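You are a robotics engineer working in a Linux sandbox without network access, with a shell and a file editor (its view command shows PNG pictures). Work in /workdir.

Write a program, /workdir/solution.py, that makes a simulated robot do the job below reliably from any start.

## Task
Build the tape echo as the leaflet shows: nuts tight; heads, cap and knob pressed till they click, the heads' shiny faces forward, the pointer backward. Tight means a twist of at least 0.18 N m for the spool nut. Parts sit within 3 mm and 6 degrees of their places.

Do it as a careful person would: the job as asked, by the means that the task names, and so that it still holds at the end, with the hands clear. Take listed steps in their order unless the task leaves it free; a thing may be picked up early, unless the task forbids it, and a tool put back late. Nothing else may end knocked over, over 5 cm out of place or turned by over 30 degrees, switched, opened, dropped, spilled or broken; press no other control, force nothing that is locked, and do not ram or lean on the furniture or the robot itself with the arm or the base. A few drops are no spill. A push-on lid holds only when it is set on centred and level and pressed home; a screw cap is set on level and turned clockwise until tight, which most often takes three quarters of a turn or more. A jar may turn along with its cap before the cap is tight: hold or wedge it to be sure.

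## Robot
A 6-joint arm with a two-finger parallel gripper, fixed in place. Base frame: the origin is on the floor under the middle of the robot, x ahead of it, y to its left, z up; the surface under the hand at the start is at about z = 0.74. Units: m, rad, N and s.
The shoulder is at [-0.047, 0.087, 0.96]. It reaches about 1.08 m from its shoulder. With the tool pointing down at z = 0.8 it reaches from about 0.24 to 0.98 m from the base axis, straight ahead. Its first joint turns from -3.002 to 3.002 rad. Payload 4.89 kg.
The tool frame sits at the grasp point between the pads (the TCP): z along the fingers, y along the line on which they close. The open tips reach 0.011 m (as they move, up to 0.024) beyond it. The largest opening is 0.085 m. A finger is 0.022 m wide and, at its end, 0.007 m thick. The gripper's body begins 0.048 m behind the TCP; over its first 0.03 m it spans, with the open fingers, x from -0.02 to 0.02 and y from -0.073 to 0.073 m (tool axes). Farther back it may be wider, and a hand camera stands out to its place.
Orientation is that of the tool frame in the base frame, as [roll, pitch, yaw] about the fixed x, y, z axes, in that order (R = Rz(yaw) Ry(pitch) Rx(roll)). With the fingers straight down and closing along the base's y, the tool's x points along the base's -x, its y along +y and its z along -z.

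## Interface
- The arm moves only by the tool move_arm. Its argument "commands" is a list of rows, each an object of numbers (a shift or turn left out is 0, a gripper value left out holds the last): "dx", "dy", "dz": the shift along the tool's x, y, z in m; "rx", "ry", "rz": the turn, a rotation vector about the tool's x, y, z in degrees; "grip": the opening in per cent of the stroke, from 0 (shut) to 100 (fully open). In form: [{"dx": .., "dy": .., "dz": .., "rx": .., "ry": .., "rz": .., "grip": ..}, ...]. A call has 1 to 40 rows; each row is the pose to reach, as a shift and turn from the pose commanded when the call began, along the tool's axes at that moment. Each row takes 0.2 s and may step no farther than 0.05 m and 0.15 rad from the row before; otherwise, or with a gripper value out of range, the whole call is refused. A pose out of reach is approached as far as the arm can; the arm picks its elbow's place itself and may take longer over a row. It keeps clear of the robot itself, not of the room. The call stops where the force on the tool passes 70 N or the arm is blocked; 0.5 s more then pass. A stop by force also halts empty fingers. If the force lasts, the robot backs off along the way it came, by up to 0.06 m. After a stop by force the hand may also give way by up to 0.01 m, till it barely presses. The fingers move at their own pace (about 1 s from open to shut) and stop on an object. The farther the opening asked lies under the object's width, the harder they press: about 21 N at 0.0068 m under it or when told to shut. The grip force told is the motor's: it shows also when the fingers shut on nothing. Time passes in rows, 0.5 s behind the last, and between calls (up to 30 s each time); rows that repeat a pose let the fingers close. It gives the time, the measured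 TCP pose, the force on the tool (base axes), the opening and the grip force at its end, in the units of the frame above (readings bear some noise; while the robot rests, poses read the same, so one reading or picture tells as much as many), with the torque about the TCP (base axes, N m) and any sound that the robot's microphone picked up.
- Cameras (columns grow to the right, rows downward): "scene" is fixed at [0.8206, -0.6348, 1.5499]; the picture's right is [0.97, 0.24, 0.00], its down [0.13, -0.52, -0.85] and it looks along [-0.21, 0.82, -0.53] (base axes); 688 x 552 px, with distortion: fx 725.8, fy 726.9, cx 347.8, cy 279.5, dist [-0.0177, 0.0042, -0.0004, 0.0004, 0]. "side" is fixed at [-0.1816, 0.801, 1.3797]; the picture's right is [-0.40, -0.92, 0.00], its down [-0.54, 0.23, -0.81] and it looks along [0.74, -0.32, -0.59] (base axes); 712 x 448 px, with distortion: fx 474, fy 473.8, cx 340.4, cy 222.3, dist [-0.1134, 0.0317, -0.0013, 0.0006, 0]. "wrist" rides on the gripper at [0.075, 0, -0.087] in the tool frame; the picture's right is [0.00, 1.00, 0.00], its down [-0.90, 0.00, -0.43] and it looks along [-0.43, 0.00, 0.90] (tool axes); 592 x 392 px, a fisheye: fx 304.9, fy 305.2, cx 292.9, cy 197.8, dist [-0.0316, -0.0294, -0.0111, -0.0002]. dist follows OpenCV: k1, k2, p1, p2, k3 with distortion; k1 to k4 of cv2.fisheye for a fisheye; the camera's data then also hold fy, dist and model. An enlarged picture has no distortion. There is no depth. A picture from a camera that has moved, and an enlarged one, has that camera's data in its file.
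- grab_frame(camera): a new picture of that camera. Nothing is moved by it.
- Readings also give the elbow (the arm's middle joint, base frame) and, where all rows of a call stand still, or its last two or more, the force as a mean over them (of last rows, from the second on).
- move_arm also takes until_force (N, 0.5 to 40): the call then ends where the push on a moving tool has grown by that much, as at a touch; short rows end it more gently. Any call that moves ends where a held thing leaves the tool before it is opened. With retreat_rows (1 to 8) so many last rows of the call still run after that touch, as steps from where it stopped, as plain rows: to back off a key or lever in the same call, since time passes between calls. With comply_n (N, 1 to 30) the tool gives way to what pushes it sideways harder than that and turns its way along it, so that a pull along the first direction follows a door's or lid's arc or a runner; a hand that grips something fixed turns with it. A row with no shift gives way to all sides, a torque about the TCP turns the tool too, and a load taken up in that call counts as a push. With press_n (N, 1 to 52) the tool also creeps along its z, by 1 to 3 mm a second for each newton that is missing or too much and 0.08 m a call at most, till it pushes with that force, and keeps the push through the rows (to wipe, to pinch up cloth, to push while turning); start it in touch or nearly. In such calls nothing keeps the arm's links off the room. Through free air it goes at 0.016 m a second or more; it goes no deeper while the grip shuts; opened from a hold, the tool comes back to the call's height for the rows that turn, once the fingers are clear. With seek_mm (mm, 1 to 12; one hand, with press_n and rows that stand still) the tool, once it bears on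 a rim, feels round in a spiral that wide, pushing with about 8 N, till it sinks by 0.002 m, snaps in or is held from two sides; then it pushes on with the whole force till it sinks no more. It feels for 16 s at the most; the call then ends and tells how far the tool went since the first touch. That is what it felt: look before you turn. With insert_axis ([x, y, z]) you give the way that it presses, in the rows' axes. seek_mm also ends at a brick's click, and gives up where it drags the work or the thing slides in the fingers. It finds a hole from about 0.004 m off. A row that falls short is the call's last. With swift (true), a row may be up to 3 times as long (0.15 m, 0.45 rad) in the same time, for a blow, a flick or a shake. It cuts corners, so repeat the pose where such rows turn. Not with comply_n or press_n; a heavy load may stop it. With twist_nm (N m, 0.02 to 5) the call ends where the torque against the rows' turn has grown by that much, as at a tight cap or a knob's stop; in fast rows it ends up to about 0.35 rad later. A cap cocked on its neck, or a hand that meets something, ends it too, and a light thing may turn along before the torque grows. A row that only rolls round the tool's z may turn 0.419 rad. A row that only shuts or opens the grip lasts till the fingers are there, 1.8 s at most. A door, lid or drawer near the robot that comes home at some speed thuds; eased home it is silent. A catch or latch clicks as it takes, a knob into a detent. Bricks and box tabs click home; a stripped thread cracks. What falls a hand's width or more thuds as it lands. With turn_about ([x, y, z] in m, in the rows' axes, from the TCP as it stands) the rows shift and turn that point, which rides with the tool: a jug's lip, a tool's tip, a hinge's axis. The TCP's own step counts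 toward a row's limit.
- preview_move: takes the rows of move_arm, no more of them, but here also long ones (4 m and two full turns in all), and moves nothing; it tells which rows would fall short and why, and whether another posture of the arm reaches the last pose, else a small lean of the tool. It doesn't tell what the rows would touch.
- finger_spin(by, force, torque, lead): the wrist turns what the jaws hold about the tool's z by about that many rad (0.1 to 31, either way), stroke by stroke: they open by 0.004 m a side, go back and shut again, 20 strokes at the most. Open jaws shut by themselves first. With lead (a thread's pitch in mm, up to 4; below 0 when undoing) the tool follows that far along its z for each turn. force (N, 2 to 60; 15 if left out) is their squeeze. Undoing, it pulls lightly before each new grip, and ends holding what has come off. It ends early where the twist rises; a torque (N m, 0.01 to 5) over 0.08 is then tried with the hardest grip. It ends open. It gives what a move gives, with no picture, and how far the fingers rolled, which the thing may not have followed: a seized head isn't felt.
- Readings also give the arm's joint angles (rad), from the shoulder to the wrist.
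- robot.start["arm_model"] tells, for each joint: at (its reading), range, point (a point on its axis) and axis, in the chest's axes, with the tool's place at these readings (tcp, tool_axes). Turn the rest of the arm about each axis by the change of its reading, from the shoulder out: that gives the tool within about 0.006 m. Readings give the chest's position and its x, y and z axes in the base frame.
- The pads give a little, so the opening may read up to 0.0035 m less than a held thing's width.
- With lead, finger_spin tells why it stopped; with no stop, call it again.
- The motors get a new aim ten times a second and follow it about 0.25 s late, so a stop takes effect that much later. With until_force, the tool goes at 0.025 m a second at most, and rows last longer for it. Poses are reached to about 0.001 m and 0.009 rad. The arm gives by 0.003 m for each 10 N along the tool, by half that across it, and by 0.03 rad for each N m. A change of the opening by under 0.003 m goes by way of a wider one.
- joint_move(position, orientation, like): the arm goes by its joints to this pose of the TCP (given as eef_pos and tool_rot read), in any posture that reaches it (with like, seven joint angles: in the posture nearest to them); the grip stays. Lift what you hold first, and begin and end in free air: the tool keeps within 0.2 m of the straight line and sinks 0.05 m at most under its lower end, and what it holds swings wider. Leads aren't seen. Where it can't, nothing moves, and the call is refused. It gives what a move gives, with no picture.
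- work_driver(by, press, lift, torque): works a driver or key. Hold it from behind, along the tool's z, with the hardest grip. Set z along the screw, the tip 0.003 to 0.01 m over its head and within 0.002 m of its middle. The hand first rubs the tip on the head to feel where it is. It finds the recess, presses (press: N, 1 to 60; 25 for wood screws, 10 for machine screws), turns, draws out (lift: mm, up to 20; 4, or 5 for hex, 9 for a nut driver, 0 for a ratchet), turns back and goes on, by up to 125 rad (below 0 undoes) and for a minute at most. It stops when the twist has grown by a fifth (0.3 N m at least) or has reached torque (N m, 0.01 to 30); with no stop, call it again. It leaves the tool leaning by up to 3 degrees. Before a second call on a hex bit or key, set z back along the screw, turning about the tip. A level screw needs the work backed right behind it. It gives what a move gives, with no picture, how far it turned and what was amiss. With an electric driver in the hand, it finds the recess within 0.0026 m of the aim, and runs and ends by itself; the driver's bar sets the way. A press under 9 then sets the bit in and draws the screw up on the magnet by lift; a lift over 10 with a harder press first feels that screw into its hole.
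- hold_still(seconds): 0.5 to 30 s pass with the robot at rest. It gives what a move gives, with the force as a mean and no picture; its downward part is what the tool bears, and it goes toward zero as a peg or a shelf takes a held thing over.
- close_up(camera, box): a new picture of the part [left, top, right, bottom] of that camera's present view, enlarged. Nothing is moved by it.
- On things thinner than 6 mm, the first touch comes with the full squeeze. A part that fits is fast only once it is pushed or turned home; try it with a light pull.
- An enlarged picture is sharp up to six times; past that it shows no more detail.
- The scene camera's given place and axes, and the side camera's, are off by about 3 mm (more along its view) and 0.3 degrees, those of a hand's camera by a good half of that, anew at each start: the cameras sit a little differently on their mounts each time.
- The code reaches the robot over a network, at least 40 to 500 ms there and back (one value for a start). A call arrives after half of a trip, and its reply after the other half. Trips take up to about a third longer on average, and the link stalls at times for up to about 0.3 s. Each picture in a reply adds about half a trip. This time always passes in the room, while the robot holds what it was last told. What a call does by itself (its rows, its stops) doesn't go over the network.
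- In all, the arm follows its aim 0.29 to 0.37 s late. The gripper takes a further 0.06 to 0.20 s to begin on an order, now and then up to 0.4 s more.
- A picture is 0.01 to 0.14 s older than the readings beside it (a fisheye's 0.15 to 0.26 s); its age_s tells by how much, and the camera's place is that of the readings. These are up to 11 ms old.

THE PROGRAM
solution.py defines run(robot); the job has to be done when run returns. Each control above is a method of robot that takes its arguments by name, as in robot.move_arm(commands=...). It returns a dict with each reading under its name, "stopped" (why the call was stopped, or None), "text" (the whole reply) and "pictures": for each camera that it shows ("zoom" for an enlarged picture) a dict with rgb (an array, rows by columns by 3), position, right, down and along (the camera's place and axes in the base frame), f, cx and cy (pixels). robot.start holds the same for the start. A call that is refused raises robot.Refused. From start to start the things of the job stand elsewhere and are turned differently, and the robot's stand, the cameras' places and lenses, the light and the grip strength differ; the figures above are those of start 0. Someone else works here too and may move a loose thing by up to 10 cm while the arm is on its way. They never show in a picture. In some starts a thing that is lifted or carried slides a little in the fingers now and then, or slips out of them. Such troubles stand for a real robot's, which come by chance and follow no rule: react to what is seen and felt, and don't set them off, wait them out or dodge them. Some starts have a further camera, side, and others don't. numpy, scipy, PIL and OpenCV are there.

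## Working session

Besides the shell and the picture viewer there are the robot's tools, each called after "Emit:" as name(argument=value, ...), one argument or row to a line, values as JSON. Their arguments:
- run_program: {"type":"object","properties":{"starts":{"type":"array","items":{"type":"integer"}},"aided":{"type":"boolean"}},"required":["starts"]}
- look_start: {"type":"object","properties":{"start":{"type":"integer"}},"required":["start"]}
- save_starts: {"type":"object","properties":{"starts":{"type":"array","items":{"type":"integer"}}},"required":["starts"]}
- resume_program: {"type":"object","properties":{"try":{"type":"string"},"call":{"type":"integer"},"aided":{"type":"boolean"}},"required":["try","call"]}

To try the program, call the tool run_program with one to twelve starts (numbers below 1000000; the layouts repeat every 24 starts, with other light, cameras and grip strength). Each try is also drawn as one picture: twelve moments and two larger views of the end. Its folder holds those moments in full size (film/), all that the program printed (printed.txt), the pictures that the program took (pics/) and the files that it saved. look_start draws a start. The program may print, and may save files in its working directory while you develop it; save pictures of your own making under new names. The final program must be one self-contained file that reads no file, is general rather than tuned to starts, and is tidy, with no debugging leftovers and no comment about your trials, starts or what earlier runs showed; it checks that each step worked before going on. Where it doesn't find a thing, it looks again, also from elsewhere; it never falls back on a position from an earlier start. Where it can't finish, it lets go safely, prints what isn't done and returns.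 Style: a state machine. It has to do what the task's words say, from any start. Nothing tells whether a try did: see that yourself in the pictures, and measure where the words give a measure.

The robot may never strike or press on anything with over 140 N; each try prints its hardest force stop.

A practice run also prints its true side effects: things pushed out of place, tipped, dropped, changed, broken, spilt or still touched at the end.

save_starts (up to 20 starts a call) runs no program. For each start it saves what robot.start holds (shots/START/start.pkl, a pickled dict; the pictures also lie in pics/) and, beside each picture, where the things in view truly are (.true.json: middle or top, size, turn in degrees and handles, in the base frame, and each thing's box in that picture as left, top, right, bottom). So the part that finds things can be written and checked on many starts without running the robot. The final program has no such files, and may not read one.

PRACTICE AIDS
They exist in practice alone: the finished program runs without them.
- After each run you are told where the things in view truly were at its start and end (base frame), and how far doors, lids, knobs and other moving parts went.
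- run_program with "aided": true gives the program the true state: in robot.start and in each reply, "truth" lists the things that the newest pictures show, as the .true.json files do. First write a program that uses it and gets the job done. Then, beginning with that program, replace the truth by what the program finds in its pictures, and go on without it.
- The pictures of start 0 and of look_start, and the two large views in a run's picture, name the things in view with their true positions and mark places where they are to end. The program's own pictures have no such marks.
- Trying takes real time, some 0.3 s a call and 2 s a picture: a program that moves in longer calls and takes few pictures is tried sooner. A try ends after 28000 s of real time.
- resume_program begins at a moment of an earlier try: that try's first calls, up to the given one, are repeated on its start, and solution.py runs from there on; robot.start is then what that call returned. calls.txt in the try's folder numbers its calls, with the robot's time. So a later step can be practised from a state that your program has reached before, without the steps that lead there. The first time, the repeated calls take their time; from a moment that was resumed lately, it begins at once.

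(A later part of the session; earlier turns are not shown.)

View /workdir/runs/025_start62/film.png

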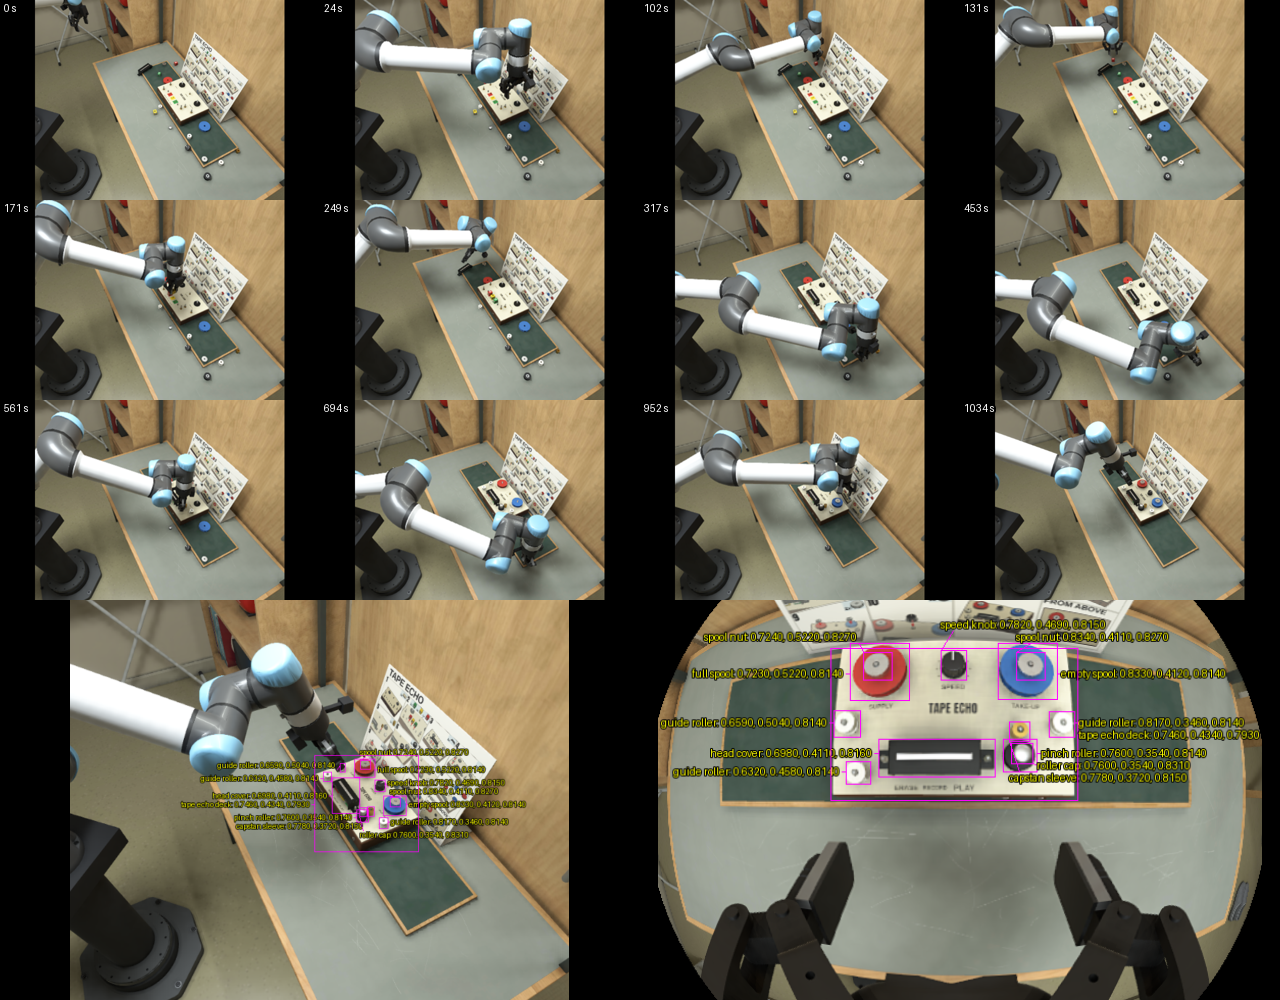

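Emit:
run_program(
  starts=[68,69,70,71,72,73,74,75,76,77,78,79],
)

```text
start 68: the program ran to its end; ended at 1015 s after 444 calls; force stops 0; side effects: none; picture: runs/026_start68/film.png
truly, at the start (base frame, m): head cover middle [0.78, 0.15, 0.766], turned -90.0 degrees; guide roller middle [0.923, -0.468, 0.75], turned 87.0 degrees; guide roller middle [0.774, -0.37, 0.76], turned -8.0 degrees; guide roller middle [0.69, -0.417, 0.76], turned -81.0 degrees; capstan sleeve middle [0.641, -0.388, 0.749], turned 79.0 degrees; pinch roller middle [0.814, -0.521, 0.748], turned 49.0 degrees; full spool middle [0.953, 0.171, 0.746], turned 59.0 degrees; empty spool middle [0.872, -0.403, 0.758], turned 96.0 degrees; erase head middle [0.652, -0.191, 0.75], turned -136.0 degrees; record head middle [0.652, -0.108, 0.751], turned -91.0 degrees; play head middle [0.704, 0.186, 0.762], turned -49.0 degrees; roller cap middle [0.789, -0.457, 0.759], turned -133.0 degrees; spool nut middle [0.591, -0.132, 0.746], turned 31.0 degrees; spool nut middle [0.589, -0.533, 0.746], turned 47.0 degrees; speed knob middle [0.652, -0.344, 0.749], turned -98.0 degrees; tape echo deck middle [0.785, -0.12, 0.793], turned -90.0 degrees
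truly, at the end (base frame, m): head cover middle [0.734, -0.101, 0.816], turned -90.0 degrees; guide roller middle [0.773, -0.232, 0.814], turned 51.0 degrees; guide roller middle [0.773, -0.007, 0.814], turned -8.0 degrees; guide roller middle [0.721, -0.021, 0.814], turned -79.0 degrees; capstan sleeve middle [0.763, -0.186, 0.815], turned 100.0 degrees; pinch roller middle [0.738, -0.185, 0.814], turned 79.0 degrees; full spool middle [0.83, -0.042, 0.814], turned 8.0 degrees; empty spool middle [0.83, -0.198, 0.814], turned 96.0 degrees; erase head middle [0.735, -0.072, 0.813], turned -90.0 degrees; record head middle [0.735, -0.102, 0.813], turned -89.0 degrees; play head middle [0.735, -0.132, 0.813], turned -89.0 degrees; roller cap middle [0.738, -0.186, 0.831], turned -139.0 degrees; spool nut middle [0.831, -0.198, 0.827], turned 59.0 degrees; spool nut middle [0.831, -0.042, 0.827], turned 34.0 degrees; speed knob middle [0.835, -0.12, 0.815], turned -88.0 degrees; tape echo leaflet middle [0.956, -0.12, 0.888], turned -90.0 degrees
truly, parts that move: sliding door slides from 0 (shut) to 970 (open) mm: 970 at the start, 970 to 970 on the way, 970 at the end
FIND_DECK SURVEY . ins pic SET_DOWN . . . . . ins pic SET_DOWN . . ins pic car car ins che . . . ins pic car ins SCREW che ins pic car ins SCREW che . REVIEW real 1919 s

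start 69: the program ran to its end; ended at 1073 s after 490 calls; force stops 0; side effects: none; picture: runs/026_start69/film.png
truly, at the start (base frame, m): head cover middle [0.47, 0.641, 0.761], turned -21.0 degrees; guide roller middle [0.796, 0.106, 0.748], turned 130.0 degrees; guide roller middle [0.608, 0.275, 0.748], turned -24.0 degrees; guide roller middle [0.922, 0.299, 0.76], turned 6.0 degrees; capstan sleeve middle [0.97, 0.191, 0.761], turned 98.0 degrees; pinch roller middle [0.672, 0.247, 0.748], turned -22.0 degrees; full spool middle [0.618, 0.577, 0.758], turned -45.0 degrees; empty spool middle [1.005, 0.277, 0.754], turned 44.0 degrees; erase head middle [0.573, 0.511, 0.762], turned -20.0 degrees; record head middle [0.399, 0.496, 0.75], turned -38.0 degrees; play head middle [0.409, 0.527, 0.751], turned 139.0 degrees; roller cap middle [0.611, 0.334, 0.747], turned 178.0 degrees; spool nut middle [0.574, 0.677, 0.758], turned 103.0 degrees; spool nut middle [0.7, 0.176, 0.746], turned -103.0 degrees; speed knob middle [0.851, 0.275, 0.761], turned 57.0 degrees
truly, at the end (base frame, m): head cover middle [0.663, 0.375, 0.816], turned -45.0 degrees; guide roller middle [0.624, 0.47, 0.814], turned -175.0 degrees; guide roller middle [0.597, 0.423, 0.814], turned -29.0 degrees; guide roller middle [0.781, 0.311, 0.814], turned 11.0 degrees; capstan sleeve middle [0.742, 0.336, 0.815], turned 146.0 degrees; pinch roller middle [0.725, 0.319, 0.814], turned -36.0 degrees; full spool middle [0.689, 0.487, 0.814], turned -60.0 degrees; empty spool middle [0.799, 0.376, 0.814], turned 76.0 degrees; erase head middle [0.642, 0.398, 0.813], turned -45.0 degrees; record head middle [0.663, 0.376, 0.813], turned -45.0 degrees; play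 head middle [0.684, 0.355, 0.813], turned -45.0 degrees; roller cap middle [0.724, 0.319, 0.831], turned 163.0 degrees; spool nut middle [0.688, 0.487, 0.827], turned 78.0 degrees; spool nut middle [0.799, 0.376, 0.827], turned -80.0 degrees; speed knob middle [0.746, 0.434, 0.815], turned -44.0 degrees; tape echo deck middle [0.711, 0.399, 0.793], turned -45.0 degrees
truly, parts that move: sliding door slides from 0 (shut) to 970 (open) mm: 970 at the start, 970 to 970 on the way, 970 at the end
FIND_DECK SURVEY . ins pic SET_DOWN . ins pic SET_DOWN . . . . . ins pic ins . . . . ins pic SET_DOWN . ins pic car ins SCREW che ins pic car ins SCREW che . REVIEW real 2083 s

start 70: the program ran to its end; ended at 907 s after 463 calls; force stops 0; side effects: none; picture: runs/026_start70/film.png
truly, at the start (base frame, m): head cover middle [0.611, 0.141, 0.766], turned 6.0 degrees; guide roller middle [0.73, -0.47, 0.76], turned -59.0 degrees; guide roller middle [0.481, -0.515, 0.748], turned 36.0 degrees; guide roller middle [0.628, -0.642, 0.748], turned -81.0 degrees; capstan sleeve middle [0.475, -0.357, 0.749], turned 110.0 degrees; pinch roller middle [0.56, -0.426, 0.76], turned 109.0 degrees; full spool middle [0.695, -0.03, 0.758], turned -90.0 degrees; empty spool middle [0.629, -0.506, 0.758], turned 34.0 degrees; erase head middle [0.561, 0.089, 0.762], turned -102.0 degrees; record head middle [0.755, 0.095, 0.75], turned -73.0 degrees; play head middle [0.636, -0.011, 0.762], turned -85.0 degrees; roller cap middle [0.51, -0.226, 0.747], turned -119.0 degrees; spool nut middle [0.661, 0.068, 0.758], turned 174.0 degrees; spool nut middle [0.382, -0.394, 0.746], turned -136.0 degrees; speed knob middle [0.55, -0.603, 0.755], turned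 -154.0 degrees; tape echo deck middle [0.635, -0.22, 0.793], turned -90.0 degrees
truly, at the end (base frame, m): head cover middle [0.584, -0.201, 0.816], turned -90.0 degrees; guide roller middle [0.571, -0.122, 0.814], turned -98.0 degrees; guide roller middle [0.622, -0.332, 0.814], turned 35.0 degrees; guide roller middle [0.623, -0.108, 0.814], turned -50.0 degrees; capstan sleeve middle [0.613, -0.286, 0.815], turned 130.0 degrees; pinch roller middle [0.588, -0.286, 0.814], turned 141.0 degrees; full spool middle [0.68, -0.142, 0.814], turned -111.0 degrees; empty spool middle [0.68, -0.298, 0.814], turned 37.0 degrees; erase head middle [0.585, -0.172, 0.813], turned -90.0 degrees; record head middle [0.585, -0.202, 0.813], turned -90.0 degrees; play head middle [0.585, -0.232, 0.813], turned -90.0 degrees; roller cap middle [0.588, -0.286, 0.831], turned -132.0 degrees; spool nut middle [0.681, -0.298, 0.827], turned 142.0 degrees; spool nut middle [0.681, -0.142, 0.827], turned -78.0 degrees; speed knob middle [0.685, -0.22, 0.815], turned -92.0 degrees; tape echo leaflet middle [0.806, -0.22, 0.888], turned -90.0 degrees
truly, parts that move: sliding door slides from 0 (shut) to 970 (open) mm: 970 at the start, 970 to 970 on the way, 970 at the end
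FIND_DECK SURVEY . . . . . . . . . . . . ins pic car ins SCREW che ins pic car ins SCREW che ins pic SET_DOWN . REVIEW real 1923 s

start 71: the program ran to its end; ended at 1025 s after 478 calls; force stops 0; side effects: none; picture: runs/026_start71/film.png
truly, at the start (base frame, m): head cover middle [0.571, 0.687, 0.766], turned -79.0 degrees; guide roller middle [0.793, 0.168, 0.748], turned -49.0 degrees; guide roller middle [0.763, 0.248, 0.748], turned 49.0 degrees; guide roller middle [0.832, 0.135, 0.748], turned 139.0 degrees; capstan sleeve middle [0.924, 0.378, 0.761], turned -154.0 degrees; pinch roller middle [1.027, 0.269, 0.76], turned -157.0 degrees; full spool middle [0.61, 0.571, 0.758], turned 139.0 degrees; empty spool middle [0.808, 0.044, 0.746], turned -30.0 degrees; erase head middle [0.673, 0.318, 0.75], turned -22.0 degrees; record head middle [0.465, 0.612, 0.762], turned -176.0 degrees; play head middle [0.633, 0.354, 0.75], turned 170.0 degrees; roller cap middle [0.946, 0.115, 0.759], turned -62.0 degrees; spool nut middle [0.395, 0.481, 0.746], turned 18.0 degrees; spool nut middle [1.081, 0.23, 0.749], turned 6.0 degrees; speed knob middle [0.952, 0.25, 0.761], turned -128.0 degrees; tape echo deck middle [0.746, 0.435, 0.793], turned -45.0 degrees
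truly, at the end (base frame, m): head cover middle [0.699, 0.411, 0.816], turned -45.0 degrees; guide roller middle [0.659, 0.505, 0.814], turned -41.0 degrees; guide roller middle [0.818, 0.347, 0.814], turned 34.0 degrees; guide roller middle [0.633, 0.458, 0.814], turned 134.0 degrees; capstan sleeve middle [0.777, 0.372, 0.815], turned -179.0 degrees; pinch roller middle [0.76, 0.354, 0.814], turned -133.0 degrees; full spool middle [0.723, 0.522, 0.814], turned 119.0 degrees; empty spool middle [0.834, 0.412, 0.814], turned 5.0 degrees; erase head middle [0.677, 0.433, 0.813], turned -45.0 degrees; record head middle [0.699, 0.412, 0.813], turned -45.0 degrees; play head middle [0.72, 0.391, 0.813], turned -45.0 degrees; roller cap middle [0.76, 0.355, 0.831], turned -26.0 degrees; spool nut middle [0.724, 0.522, 0.827], turned 37.0 degrees; spool nut middle [0.834, 0.412, 0.827], turned -5.0 degrees; speed knob middle [0.782, 0.47, 0.815], turned -47.0 degrees; tape echo leaflet middle [0.867, 0.555, 0.888], turned -45.0 degrees
truly, parts that move: sliding door slides from 0 (shut) to 970 (open) mm: 970 at the start, 970 to 970 on the way, 970 at the end
FIND_DECK SURVEY . . ins pic ins . . . . . . ins pic SET_DOWN . . . . ins pic car ins SCREW che ins pic SET_DOWN ins pic car ins SCREW che . REVIEW real 1910 s

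start 72: the program ran to its end; ended at 1032 s after 439 calls; force stops 0; side effects: none; picture: runs/026_start72/film.png
truly, at the start (base frame, m): head cover middle [0.418, 0.793, 0.761], turned 128.0 degrees; guide roller middle [0.898, 0.355, 0.76], turned 162.0 degrees; guide roller middle [0.816, 0.348, 0.76], turned -138.0 degrees; guide roller middle [0.663, 0.212, 0.748], turned -50.0 degrees; capstan sleeve middle [0.809, 0.173, 0.749], turned -30.0 degrees; pinch roller middle [0.732, 0.338, 0.76], turned -164.0 degrees; full spool middle [0.269, 0.677, 0.755], turned -151.0 degrees; empty spool middle [0.781, 0.414, 0.758], turned -45.0 degrees; erase head middle [0.593, 0.346, 0.756], turned 100.0 degrees; record head middle [0.504, 0.731, 0.762], turned 126.0 degrees; play head middle [0.498, 0.824, 0.75], turned -133.0 degrees; roller cap middle [0.836, 0.265, 0.759], turned 133.0 degrees; spool nut middle [0.535, 0.786, 0.746], turned -25.0 degrees; spool nut middle [0.528, 0.285, 0.746], turned -64.0 degrees; speed knob middle [0.878, 0.293, 0.761], turned 48.0 degrees; tape echo deck middle [0.604, 0.506, 0.793], turned -45.0 degrees
truly, at the end (base frame, m): head cover middle [0.556, 0.483, 0.816], turned 135.0 degrees; guide roller middle [0.489, 0.529, 0.814], turned 119.0 degrees; guide roller middle [0.675, 0.418, 0.814], turned -134.0 degrees; guide roller middle [0.516, 0.576, 0.814], turned 18.0 degrees; capstan sleeve middle [0.636, 0.443, 0.815], turned 12.0 degrees; pinch roller middle [0.618, 0.425, 0.814], turned -168.0 degrees; full spool middle [0.582, 0.594, 0.814], turned -175.0 degrees; empty spool middle [0.692, 0.483, 0.814], turned -41.0 degrees; erase head middle [0.535, 0.504, 0.813], turned -45.0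 degrees; record head middle [0.556, 0.483, 0.813], turned -45.0 degrees; play head middle [0.578, 0.462, 0.813], turned -45.0 degrees; roller cap middle [0.618, 0.426, 0.831], turned 169.0 degrees; spool nut middle [0.582, 0.593, 0.827], turned -84.0 degrees; spool nut middle [0.692, 0.483, 0.827], turned -118.0 degrees; speed knob middle [0.64, 0.541, 0.815], turned -43.0 degrees; tape echo deck middle [0.604, 0.506, 0.793], turned -45.0 degrees
truly, parts that move: sliding door slides from 0 (shut) to 970 (open) mm: 970 at the start, 970 to 970 on the way, 970 at the end
FIND_DECK SURVEY ins pic SET_DOWN . . . . . . . . . . . . ins pic SET_DOWN ins pic car ins SCREW che ins pic car ins SCREW che . REVIEW real 1961 s

start 73: the program ran to its end; ended at 1016 s after 494 calls; force stops 0; side effects: none; picture: runs/026_start73/film.png
truly, at the start (base frame, m): head cover middle [0.374, 0.728, 0.766], turned -45.0 degrees; guide roller middle [0.845, 0.442, 0.748], turned -145.0 degrees; guide roller middle [0.896, 0.425, 0.748], turned 57.0 degrees; guide roller middle [0.583, 0.354, 0.748], turned 178.0 degrees; capstan sleeve middle [0.524, 0.41, 0.749], turned 32.0 degrees; pinch roller middle [0.784, 0.345, 0.76], turned 4.0 degrees; full spool middle [0.464, 0.81, 0.755], turned 25.0 degrees; empty spool middle [0.655, 0.195, 0.746], turned -85.0 degrees; erase head middle [0.248, 0.739, 0.762], turned -40.0 degrees; record head middle [0.394, 0.854, 0.762], turned 101.0 degrees; play head middle [0.449, 0.428, 0.75], turned -44.0 degrees; roller cap middle [0.877, 0.269, 0.749], turned 31.0 degrees; spool nut middle [0.367, 0.799, 0.758], turned -34.0 degrees; spool nut middle [0.789, 0.433, 0.758], turned 21.0 degrees; speed knob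 middle [0.857, 0.382, 0.761], turned 87.0 degrees
truly, at the end (base frame, m): head cover middle [0.521, 0.519, 0.816], turned -45.0 degrees; guide roller middle [0.64, 0.454, 0.814], turned -100.0 degrees; guide roller middle [0.454, 0.565, 0.814], turned 155.0 degrees; guide roller middle [0.481, 0.612, 0.814], turned -135.0 degrees; capstan sleeve middle [0.6, 0.479, 0.815], turned 41.0 degrees; pinch roller middle [0.583, 0.461, 0.814], turned -20.0 degrees; full spool middle [0.547, 0.629, 0.814], turned -26.0 degrees; empty spool middle [0.656, 0.519, 0.814], turned -27.0 degrees; erase head middle [0.499, 0.539, 0.813], turned -45.0 degrees; record head middle [0.521, 0.518, 0.813], turned -45.0 degrees; play head middle [0.542, 0.497, 0.813], turned -45.0 degrees; roller cap middle [0.582, 0.461, 0.831], turned -3.0 degrees; spool nut middle [0.656, 0.518, 0.827], turned -61.0 degrees; spool nut middle [0.546, 0.629, 0.827], turned 3.0 degrees; speed knob middle [0.604, 0.576, 0.815], turned -45.0 degrees; tape echo deck middle [0.569, 0.541, 0.793], turned -45.0 degrees
truly, parts that move: sliding door slides from 0 (shut) to 970 (open) mm: 970 at the start, 970 to 970 on the way, 970 at the end
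FIND_DECK SURVEY . . . . . . . . ins pic ins . ins pic SET_DOWN . ins pic SET_DOWN . . ins pic car ins SCREW che ins pic car ins SCREW che . REVIEW real 2064 s

start 74: the program ran to its end; ended at 1023 s after 436 calls; force stops 0; side effects: none; picture: runs/026_start74/film.png
truly, at the start (base frame, m): head cover middle [0.503, 0.779, 0.761], turned 81.0 degrees; guide roller middle [0.958, 0.317, 0.748], turned -58.0 degrees; guide roller middle [0.851, 0.134, 0.748], turned 4.0 degrees; guide roller middle [0.85, 0.188, 0.76], turned -40.0 degrees; capstan sleeve middle [0.72, 0.212, 0.748], turned -47.0 degrees; pinch roller middle [0.942, 0.195, 0.748], turned 56.0 degrees; full spool middle [0.548, 0.647, 0.758], turned -45.0 degrees; empty spool middle [0.823, 0.3, 0.758], turned -44.0 degrees; erase head middle [0.387, 0.654, 0.762], turned -143.0 degrees; record head middle [0.561, 0.363, 0.75], turned 93.0 degrees; play head middle [0.52, 0.588, 0.762], turned 99.0 degrees; roller cap middle [0.53, 0.407, 0.747], turned -16.0 degrees; spool nut middle [0.268, 0.487, 0.746], turned 23.0 degrees; spool nut middle [0.743, 0.141, 0.746], turned 82.0 degrees; speed knob middle [0.973, 0.25, 0.753], turned -145.0 degrees
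truly, at the end (base frame, m): head cover middle [0.592, 0.447, 0.816], turned 135.0 degrees; guide roller middle [0.526, 0.495, 0.814], turned 33.0 degrees; guide roller middle [0.711, 0.382, 0.814], turned 9.0 degrees; guide roller middle [0.553, 0.542, 0.814], turned -36.0 degrees; capstan sleeve middle [0.671, 0.408, 0.815], turned -28.0 degrees; pinch roller middle [0.653, 0.39, 0.814], turned 81.0 degrees; full spool middle [0.618, 0.558, 0.814], turned -49.0 degrees; empty spool middle [0.728, 0.447, 0.814], turned -29.0 degrees; erase head middle [0.571, 0.469, 0.813], turned -46.0 degrees; record head middle [0.592, 0.448, 0.813], turned -46.0 degrees; play head middle [0.613, 0.426, 0.813], turned -45.0 degrees; roller cap middle [0.653, 0.39, 0.831], turned -22.0 degrees; spool nut middle [0.728, 0.448, 0.827], turned -83.0 degrees; spool nut middle [0.618, 0.558, 0.827], turned 63.0 degrees; speed knob middle [0.675, 0.506, 0.815], turned -44.0 degrees; tape echo deck middle [0.64, 0.47, 0.793], turned -45.0 degrees
truly, parts that move: sliding door slides from 0 (shut) to 970 (open) mm: 970 at the start, 970 to 970 on the way, 970 at the end; iron heat dial turns from 0 (shut) to 270 (open) degrees: 0 at the start, 0 to 0 on the way, 0 at the end
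FIND_DECK SURVEY . . . . . . . ins pic SET_DOWN . . . . . ins pic car ins SCREW che ins pic car ins SCREW che ins pic SET_DOWN . REVIEW real 1930 s

start 75: the program ran to its end; ended at 902 s after 429 calls; force stops 0; side effects: none; picture: runs/026_start75/film.png
truly, at the start (base frame, m): head cover middle [0.357, 0.651, 0.761], turned -108.0 degrees; guide roller middle [0.83, 0.305, 0.76], turned 154.0 degrees; guide roller middle [0.79, 0.168, 0.748], turned 25.0 degrees; guide roller middle [0.941, 0.317, 0.76], turned -176.0 degrees; capstan sleeve middle [0.88, 0.395, 0.761], turned -171.0 degrees; pinch roller middle [0.725, 0.227, 0.748], turned -122.0 degrees; full spool middle [0.523, 0.658, 0.758], turned 62.0 degrees; empty spool middle [0.941, 0.197, 0.746], turned 2.0 degrees; erase head middle [0.538, 0.757, 0.762], turned -18.0 degrees; record head middle [0.489, 0.764, 0.762], turned -108.0 degrees; play head middle [0.571, 0.711, 0.762], turned -17.0 degrees; roller cap middle [0.868, 0.157, 0.747], turned 123.0 degrees; spool nut middle [0.59, 0.817, 0.746], turned -117.0 degrees; spool nut middle [0.836, 0.436, 0.758], turned 32.0 degrees; speed knob middle [0.825, 0.245, 0.761], turned -171.0 degrees; tape echo deck middle [0.675, 0.506, 0.793], turned -45.0 degrees
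truly, at the end (base frame, m): head cover middle [0.628, 0.483, 0.816], turned -45.0 degrees; guide roller middle [0.746, 0.418, 0.814], turned 160.0 degrees; guide roller middle [0.588, 0.576, 0.814], turned 31.0 degrees; guide roller middle [0.561, 0.529, 0.814], turned 148.0 degrees; capstan sleeve middle [0.707, 0.443, 0.815], turned -125.0 degrees; pinch roller middle [0.689, 0.426, 0.814], turned -136.0 degrees; full spool middle [0.653, 0.594, 0.814], turned 46.0 degrees; empty spool middle [0.763, 0.483, 0.814], turned 37.0 degrees; erase head middle [0.606, 0.504, 0.813], turned -45.0 degrees; record head middle [0.628, 0.483, 0.813], turned -45.0 degrees; play head middle [0.649, 0.462, 0.813], turned -45.0 degrees; roller cap middle [0.689, 0.426, 0.831], turned 100.0 degrees; spool nut middle [0.653, 0.593, 0.827], turned 168.0 degrees; spool nut middle [0.763, 0.483, 0.827], turned 8.0 degrees; speed knob middle [0.711, 0.541, 0.815], turned -47.0 degrees; tape echo leaflet middle [0.796, 0.626, 0.888], turned -45.0 degrees
truly, parts that move: sliding door slides from 0 (shut) to 970 (open) mm: 970 at the start, 970 to 970 on the way, 970 at the end
FIND_DECK SURVEY . . . . . . . . . . . . ins pic SET_DOWN ins pic car ins SCREW che ins pic car ins SCREW che . REVIEW real 1883 s

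start 76: the program ran to its end; ended at 871 s after 414 calls; force stops 0; side effects: none; picture: runs/026_start76/film.png
truly, at the start (base frame, m): head cover middle [0.481, 0.622, 0.766], turned -45.0 degrees; guide roller middle [0.984, 0.189, 0.748], turned 30.0 degrees; guide roller middle [0.846, 0.259, 0.76], turned 80.0 degrees; guide roller middle [0.954, 0.114, 0.748], turned 155.0 degrees; capstan sleeve middle [0.996, 0.238, 0.761], turned -1.0 degrees; pinch roller middle [0.95, 0.257, 0.76], turned 180.0 degrees; full spool middle [0.327, 0.542, 0.746], turned -44.0 degrees; empty spool middle [0.686, 0.112, 0.746], turned 173.0 degrees; erase head middle [0.576, 0.636, 0.762], turned 73.0 degrees; record head middle [0.553, 0.574, 0.762], turned 45.0 degrees; play head middle [0.595, 0.588, 0.762], turned 26.0 degrees; roller cap middle [0.647, 0.261, 0.747], turned -75.0 degrees; spool nut middle [0.546, 0.696, 0.758], turned -72.0 degrees; spool nut middle [0.781, 0.119, 0.746], turned 56.0 degrees; speed knob middle [0.815, 0.193, 0.761], turned -17.0 degrees
truly, at the end (base frame, m): head cover middle [0.628, 0.412, 0.816], turned -45.0 degrees; guide roller middle [0.747, 0.347, 0.814], turned -5.0 degrees; guide roller middle [0.589, 0.506, 0.814], turned 127.0 degrees; guide roller middle [0.562, 0.46, 0.814], turned -110.0 degrees; capstan sleeve middle [0.707, 0.374, 0.815], turned 44.0 degrees; pinch roller middle [0.689, 0.356, 0.814], turned -175.0 degrees; full spool middle [0.654, 0.523, 0.814], turned -48.0 degrees; empty spool middle [0.764, 0.413, 0.814], turned -172.0 degrees; erase head middle [0.606, 0.434, 0.813], turned -44.0 degrees; record head middle [0.628, 0.413, 0.813], turned -45.0 degrees;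 play head middle [0.649, 0.391, 0.813], turned -45.0 degrees; roller cap middle [0.689, 0.355, 0.831], turned -81.0 degrees; spool nut middle [0.763, 0.413, 0.827], turned -96.0 degrees; spool nut middle [0.653, 0.523, 0.827], turned 101.0 degrees; speed knob middle [0.711, 0.471, 0.815], turned -43.0 degrees; tape echo leaflet middle [0.796, 0.555, 0.888], turned -45.0 degrees
truly, parts that move: sliding door slides from 0 (shut) to 970 (open) mm: 970 at the start, 970 to 970 on the way, 970 at the end
FIND_DECK SURVEY . . ins pic SET_DOWN . . . . . . . . . . ins pic car ins SCREW che ins pic car ins SCREW che . REVIEW real 1796 s

start 77: the program ran to its end; ended at 8186 s after 2436 calls; force stops 0; side effects: none; picture: runs/026_start77/film.png
truly, at the start (base frame, m): head cover middle [0.41, 0.693, 0.766], turned -45.0 degrees; guide roller middle [0.852, 0.32, 0.76], turned 119.0 degrees; guide roller middle [0.895, 0.205, 0.748], turned 80.0 degrees; guide roller middle [0.794, 0.292, 0.76], turned -135.0 degrees; capstan sleeve middle [0.923, 0.272, 0.749], turned 4.0 degrees; pinch roller middle [0.916, 0.354, 0.756], turned -69.0 degrees; full spool middle [0.412, 0.851, 0.755], turned 170.0 degrees; empty spool middle [0.658, 0.26, 0.746], turned 136.0 degrees; erase head middle [0.323, 0.745, 0.762], turned 46.0 degrees; record head middle [0.531, 0.811, 0.75], turned -139.0 degrees; play head middle [0.532, 0.387, 0.75], turned 36.0 degrees; roller cap middle [0.743, 0.24, 0.759], turned -161.0 degrees; spool nut middle [0.325, 0.638, 0.758], turned -105.0 degrees; spool nut middle [0.532, 0.32, 0.746], turned 66.0 degrees; speed knob middle [0.684, 0.202, 0.749], turned -128.0 degrees
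truly, at the end (base frame, m): head cover middle [0.41, 0.693, 0.766], turned -45.0 degrees; guide roller middle [0.852, 0.32, 0.76], turned 119.0 degrees; guide roller middle [0.895, 0.205, 0.748], turned 80.0 degrees; guide roller middle [0.794, 0.292, 0.76], turned -135.0 degrees; capstan sleeve middle [0.923, 0.272, 0.749], turned 4.0 degrees; pinch roller middle [0.916, 0.354, 0.756], turned -71.0 degrees; full spool middle [0.412, 0.852, 0.755], turned 170.0 degrees; empty spool middle [0.658, 0.26, 0.746], turned 136.0 degrees; erase head middle [0.448, 0.438, 0.75], turned -60.0 degrees; record head middle [0.531, 0.811, 0.75], turned -139.0 degrees; play head middle [0.532, 0.387, 0.75], turned 36.0 degrees; roller cap middle [0.743, 0.24, 0.759], turned -161.0 degrees; spool nut middle [0.325, 0.638, 0.758], turned -105.0 degrees; spool nut middle [0.532, 0.32, 0.746], turned 66.0 degrees; speed knob middle [0.684, 0.202, 0.749], turned -128.0 degrees; tape echo deck middle [0.604, 0.505, 0.793], turned -45.0 degrees
truly, parts that move: sliding door slides from 0 (shut) to 970 (open) mm: 970 at the start, 970 to 970 on the way, 970 at the end; iron heat dial turns from 0 (shut) to 270 (open) degrees: 0 at the start, 0 to 0 on the way, 0 at the end
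Not done: erase head at -48, -50 mm on the deck
Not done: record head at -18, -50 mm on the deck
Not done: play head at 12, -50 mm on the deck
Not done: head cover at -18, -50 mm on the deck
Not done: guide roller at -98, -64 mm on the deck
Not done: guide roller at -112, -12 mm on the deck
Not done: guide roller at 112, -12 mm on the deck
Not done: capstan sleeve at 66, -22 mm on the deck
Not done: pinch roller at 66, -47 mm on the deck
Not done: roller cap at 66, -47 mm on the deck
Not done: full spool at -78, 46 mm on the deck
Not done: empty spool at 78, 46 mm on the deck
Not done: spool nut at -78, 46 mm on the deck
Not done: spool nut at 78, 46 mm on the deck
Not done: speed knob at 0, 50 mm on the deck
SEARCH ins SEARCH ins SEARCH . SEARCH ins SEARCH ins SEARCH ins pic . SEARCH ins SEARCH ins SEARCH ins pic car SET_DOWN ins pic pic car ins che SEARCH ins SEARCH ins SEARCH . SEARCH ins SEARCH ins SEARCH . SEARCH ins SEARCH ins pic ins SEARCH ins pic car SET_DOWN ins pic car car ins che SEARCH ins SEARCH ins SEARCH . SEARCH ins SEARCH ins SEARCH ins pic car SET_DOWN ins pic car car ins che SEARCH ins SEARCH ins SEARCH ins SEARCH . SEARCH ins SEARCH ins SEARCH ins pic car SET_DOWN ins pic car car ins che SEARCH . SEARCH ins SEARCH ins pic ins SEARCH ins pic car SET_DOWN . SEARCH ins SEARCH ins SEARCH . SEARCH ins SEARCH ins SEARCH . SEARCH ins SEARCH ins SEARCH ins pic car SET_DOWN ins LET_GO real 10984 s

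start 78: the program ran to its end; ended at 1759 s after 558 calls; force stops 0; side effects: none; picture: runs/026_start78/film.png
truly, at the start (base frame, m): head cover middle [0.545, 0.84, 0.761], turned 93.0 degrees; guide roller middle [0.832, 0.252, 0.76], turned -66.0 degrees; guide roller middle [0.986, 0.361, 0.748], turned 29.0 degrees; guide roller middle [0.77, 0.231, 0.75], turned 137.0 degrees; capstan sleeve middle [0.87, 0.272, 0.761], turned 90.0 degrees; pinch roller middle [0.602, 0.34, 0.748], turned 9.0 degrees; full spool middle [0.583, 0.682, 0.758], turned -45.0 degrees; empty spool middle [0.968, 0.228, 0.746], turned -82.0 degrees; erase head middle [0.354, 0.594, 0.75], turned 69.0 degrees; record head middle [0.424, 0.762, 0.762], turned 13.0 degrees; play head middle [0.389, 0.625, 0.75], turned -133.0 degrees; roller cap middle [0.6, 0.411, 0.747], turned -166.0 degrees; spool nut middle [0.392, 0.694, 0.758], turned 63.0 degrees; spool nut middle [0.639, 0.282, 0.746], turned 123.0 degrees; speed knob middle [0.92, 0.149, 0.749], turned -15.0 degrees
truly, at the end (base frame, m): head cover middle [0.628, 0.483, 0.816], turned 135.0 degrees; guide roller middle [0.587, 0.576, 0.814], turned -169.0 degrees; guide roller middle [0.561, 0.53, 0.814], turned 52.0 degrees; guide roller middle [0.746, 0.418, 0.814], turned -101.0 degrees; capstan sleeve middle [0.871, 0.272, 0.761], turned 91.0 degrees; pinch roller middle [0.602, 0.34, 0.748], turned 9.0 degrees; full spool middle [0.583, 0.682, 0.758], turned -45.0 degrees; empty spool middle [0.968, 0.228, 0.746], turned -82.0 degrees; erase head middle [0.606, 0.504, 0.813], turned -45.0 degrees; record head middle [0.627, 0.483, 0.813], turned -45.0 degrees; play head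 middle [0.648, 0.462, 0.813], turned -45.0 degrees; roller cap middle [0.6, 0.411, 0.747], turned -166.0 degrees; spool nut middle [0.392, 0.694, 0.758], turned 63.0 degrees; spool nut middle [0.639, 0.282, 0.746], turned 123.0 degrees; speed knob middle [0.92, 0.149, 0.749], turned -15.0 degrees; iron middle [0.17, 1.145, 0.896], turned -45.0 degrees
truly, parts that move: sliding door slides from 0 (shut) to 970 (open) mm: 970 at the start, 970 to 970 on the way, 970 at the end; iron heat dial turns from 0 (shut) to 270 (open) degrees: 0 at the start, 0 to 0 on the way, 0 at the end
Not done: capstan sleeve at 66, -22 mm on the deck
Not done: pinch roller at 66, -47 mm on the deck
Not done: roller cap at 66, -47 mm on the deck
Not done: full spool at -78, 46 mm on the deck
Not done: empty spool at 78, 46 mm on the deck
Not done: spool nut at -78, 46 mm on the deck
Not done: spool nut at 78, 46 mm on the deck
Not done: speed knob at 0, 50 mm on the deck
FIND_DECK SURVEY . . . ins pic SET_DOWN . ins pic SET_DOWN . ins pic car RECOVER SEARCH ins SEARCH ins SEARCH ins SEARCH ins SEARCH ins SEARCH ins SEARCH ins SEARCH ins pic SET_DOWN . ins pic SET_DOWN . ins pic RECOVER ins SEARCH ins pic ins pic ins pic ins pic ins pic ins pic ins pic ins pic ins pic ins pic ins pic ins pic ins pic ins pic ins pic ins pic ins pic ins pic ins pic ins pic ins pic ins pic ins pic ins pic ins LET_GO real 2654 s

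start 79: the program ran to its end; ended at 974 s after 424 calls; force stops 0; side effects: none; picture: runs/026_start79/film.png
truly, at the start (base frame, m): head cover middle [0.622, 0.41, 0.766], turned -45.0 degrees; guide roller middle [0.927, -0.093, 0.748], turned 175.0 degrees; guide roller middle [0.97, -0.023, 0.76], turned 140.0 degrees; guide roller middle [0.842, -0.005, 0.748], turned 125.0 degrees; capstan sleeve middle [0.87, -0.041, 0.749], turned 159.0 degrees; pinch roller middle [1.059, -0.099, 0.748], turned 51.0 degrees; full spool middle [0.636, 0.529, 0.758], turned 74.0 degrees; empty spool middle [0.705, 0.029, 0.746], turned 38.0 degrees; erase head middle [0.757, 0.403, 0.762], turned 80.0 degrees; record head middle [0.745, 0.509, 0.75], turned 120.0 degrees; play head middle [0.704, 0.113, 0.75], turned -9.0 degrees; roller cap middle [0.912, 0.001, 0.759], turned 111.0 degrees; spool nut middle [0.537, 0.426, 0.758], turned -143.0 degrees; spool nut middle [0.923, 0.054, 0.758], turned -110.0 degrees; speed knob middle [1.01, -0.158, 0.749], turned -173.0 degrees; cd case middle [0.347, 0.751, 1.252], turned -45.0 degrees
truly, at the end (base frame, m): head cover middle [0.77, 0.2, 0.816], turned -45.0 degrees; guide roller middle [0.703, 0.247, 0.814], turned 159.0 degrees; guide roller middle [0.73, 0.293, 0.814], turned 172.0 degrees; guide roller middle [0.888, 0.134, 0.814], turned 141.0 degrees; capstan sleeve middle [0.849, 0.161, 0.815], turned -173.0 degrees; pinch roller middle [0.831, 0.143, 0.814], turned 47.0 degrees; full spool middle [0.795, 0.31, 0.814], turned 68.0 degrees; empty spool middle [0.906, 0.2, 0.814], turned 63.0 degrees; erase head middle [0.748, 0.221, 0.813], turned -45.0 degrees; record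 head middle [0.769, 0.2, 0.813], turned -46.0 degrees; play head middle [0.791, 0.179, 0.813], turned -45.0 degrees; roller cap middle [0.831, 0.143, 0.831], turned 136.0 degrees; spool nut middle [0.795, 0.31, 0.827], turned -148.0 degrees; spool nut middle [0.905, 0.2, 0.827], turned -135.0 degrees; speed knob middle [0.853, 0.258, 0.815], turned -46.0 degrees; tape echo leaflet middle [0.937, 0.343, 0.888], turned -45.0 degrees
truly, parts that move: sliding door slides from 0 (shut) to 970 (open) mm: 970 at the start, 970 to 970 on the way, 970 at the end
FIND_DECK SURVEY . ins pic SET_DOWN . . . . . . . ins pic SET_DOWN . . . . ins pic car ins SCREW che ins pic car ins SCREW che . REVIEW real 1933 s
```

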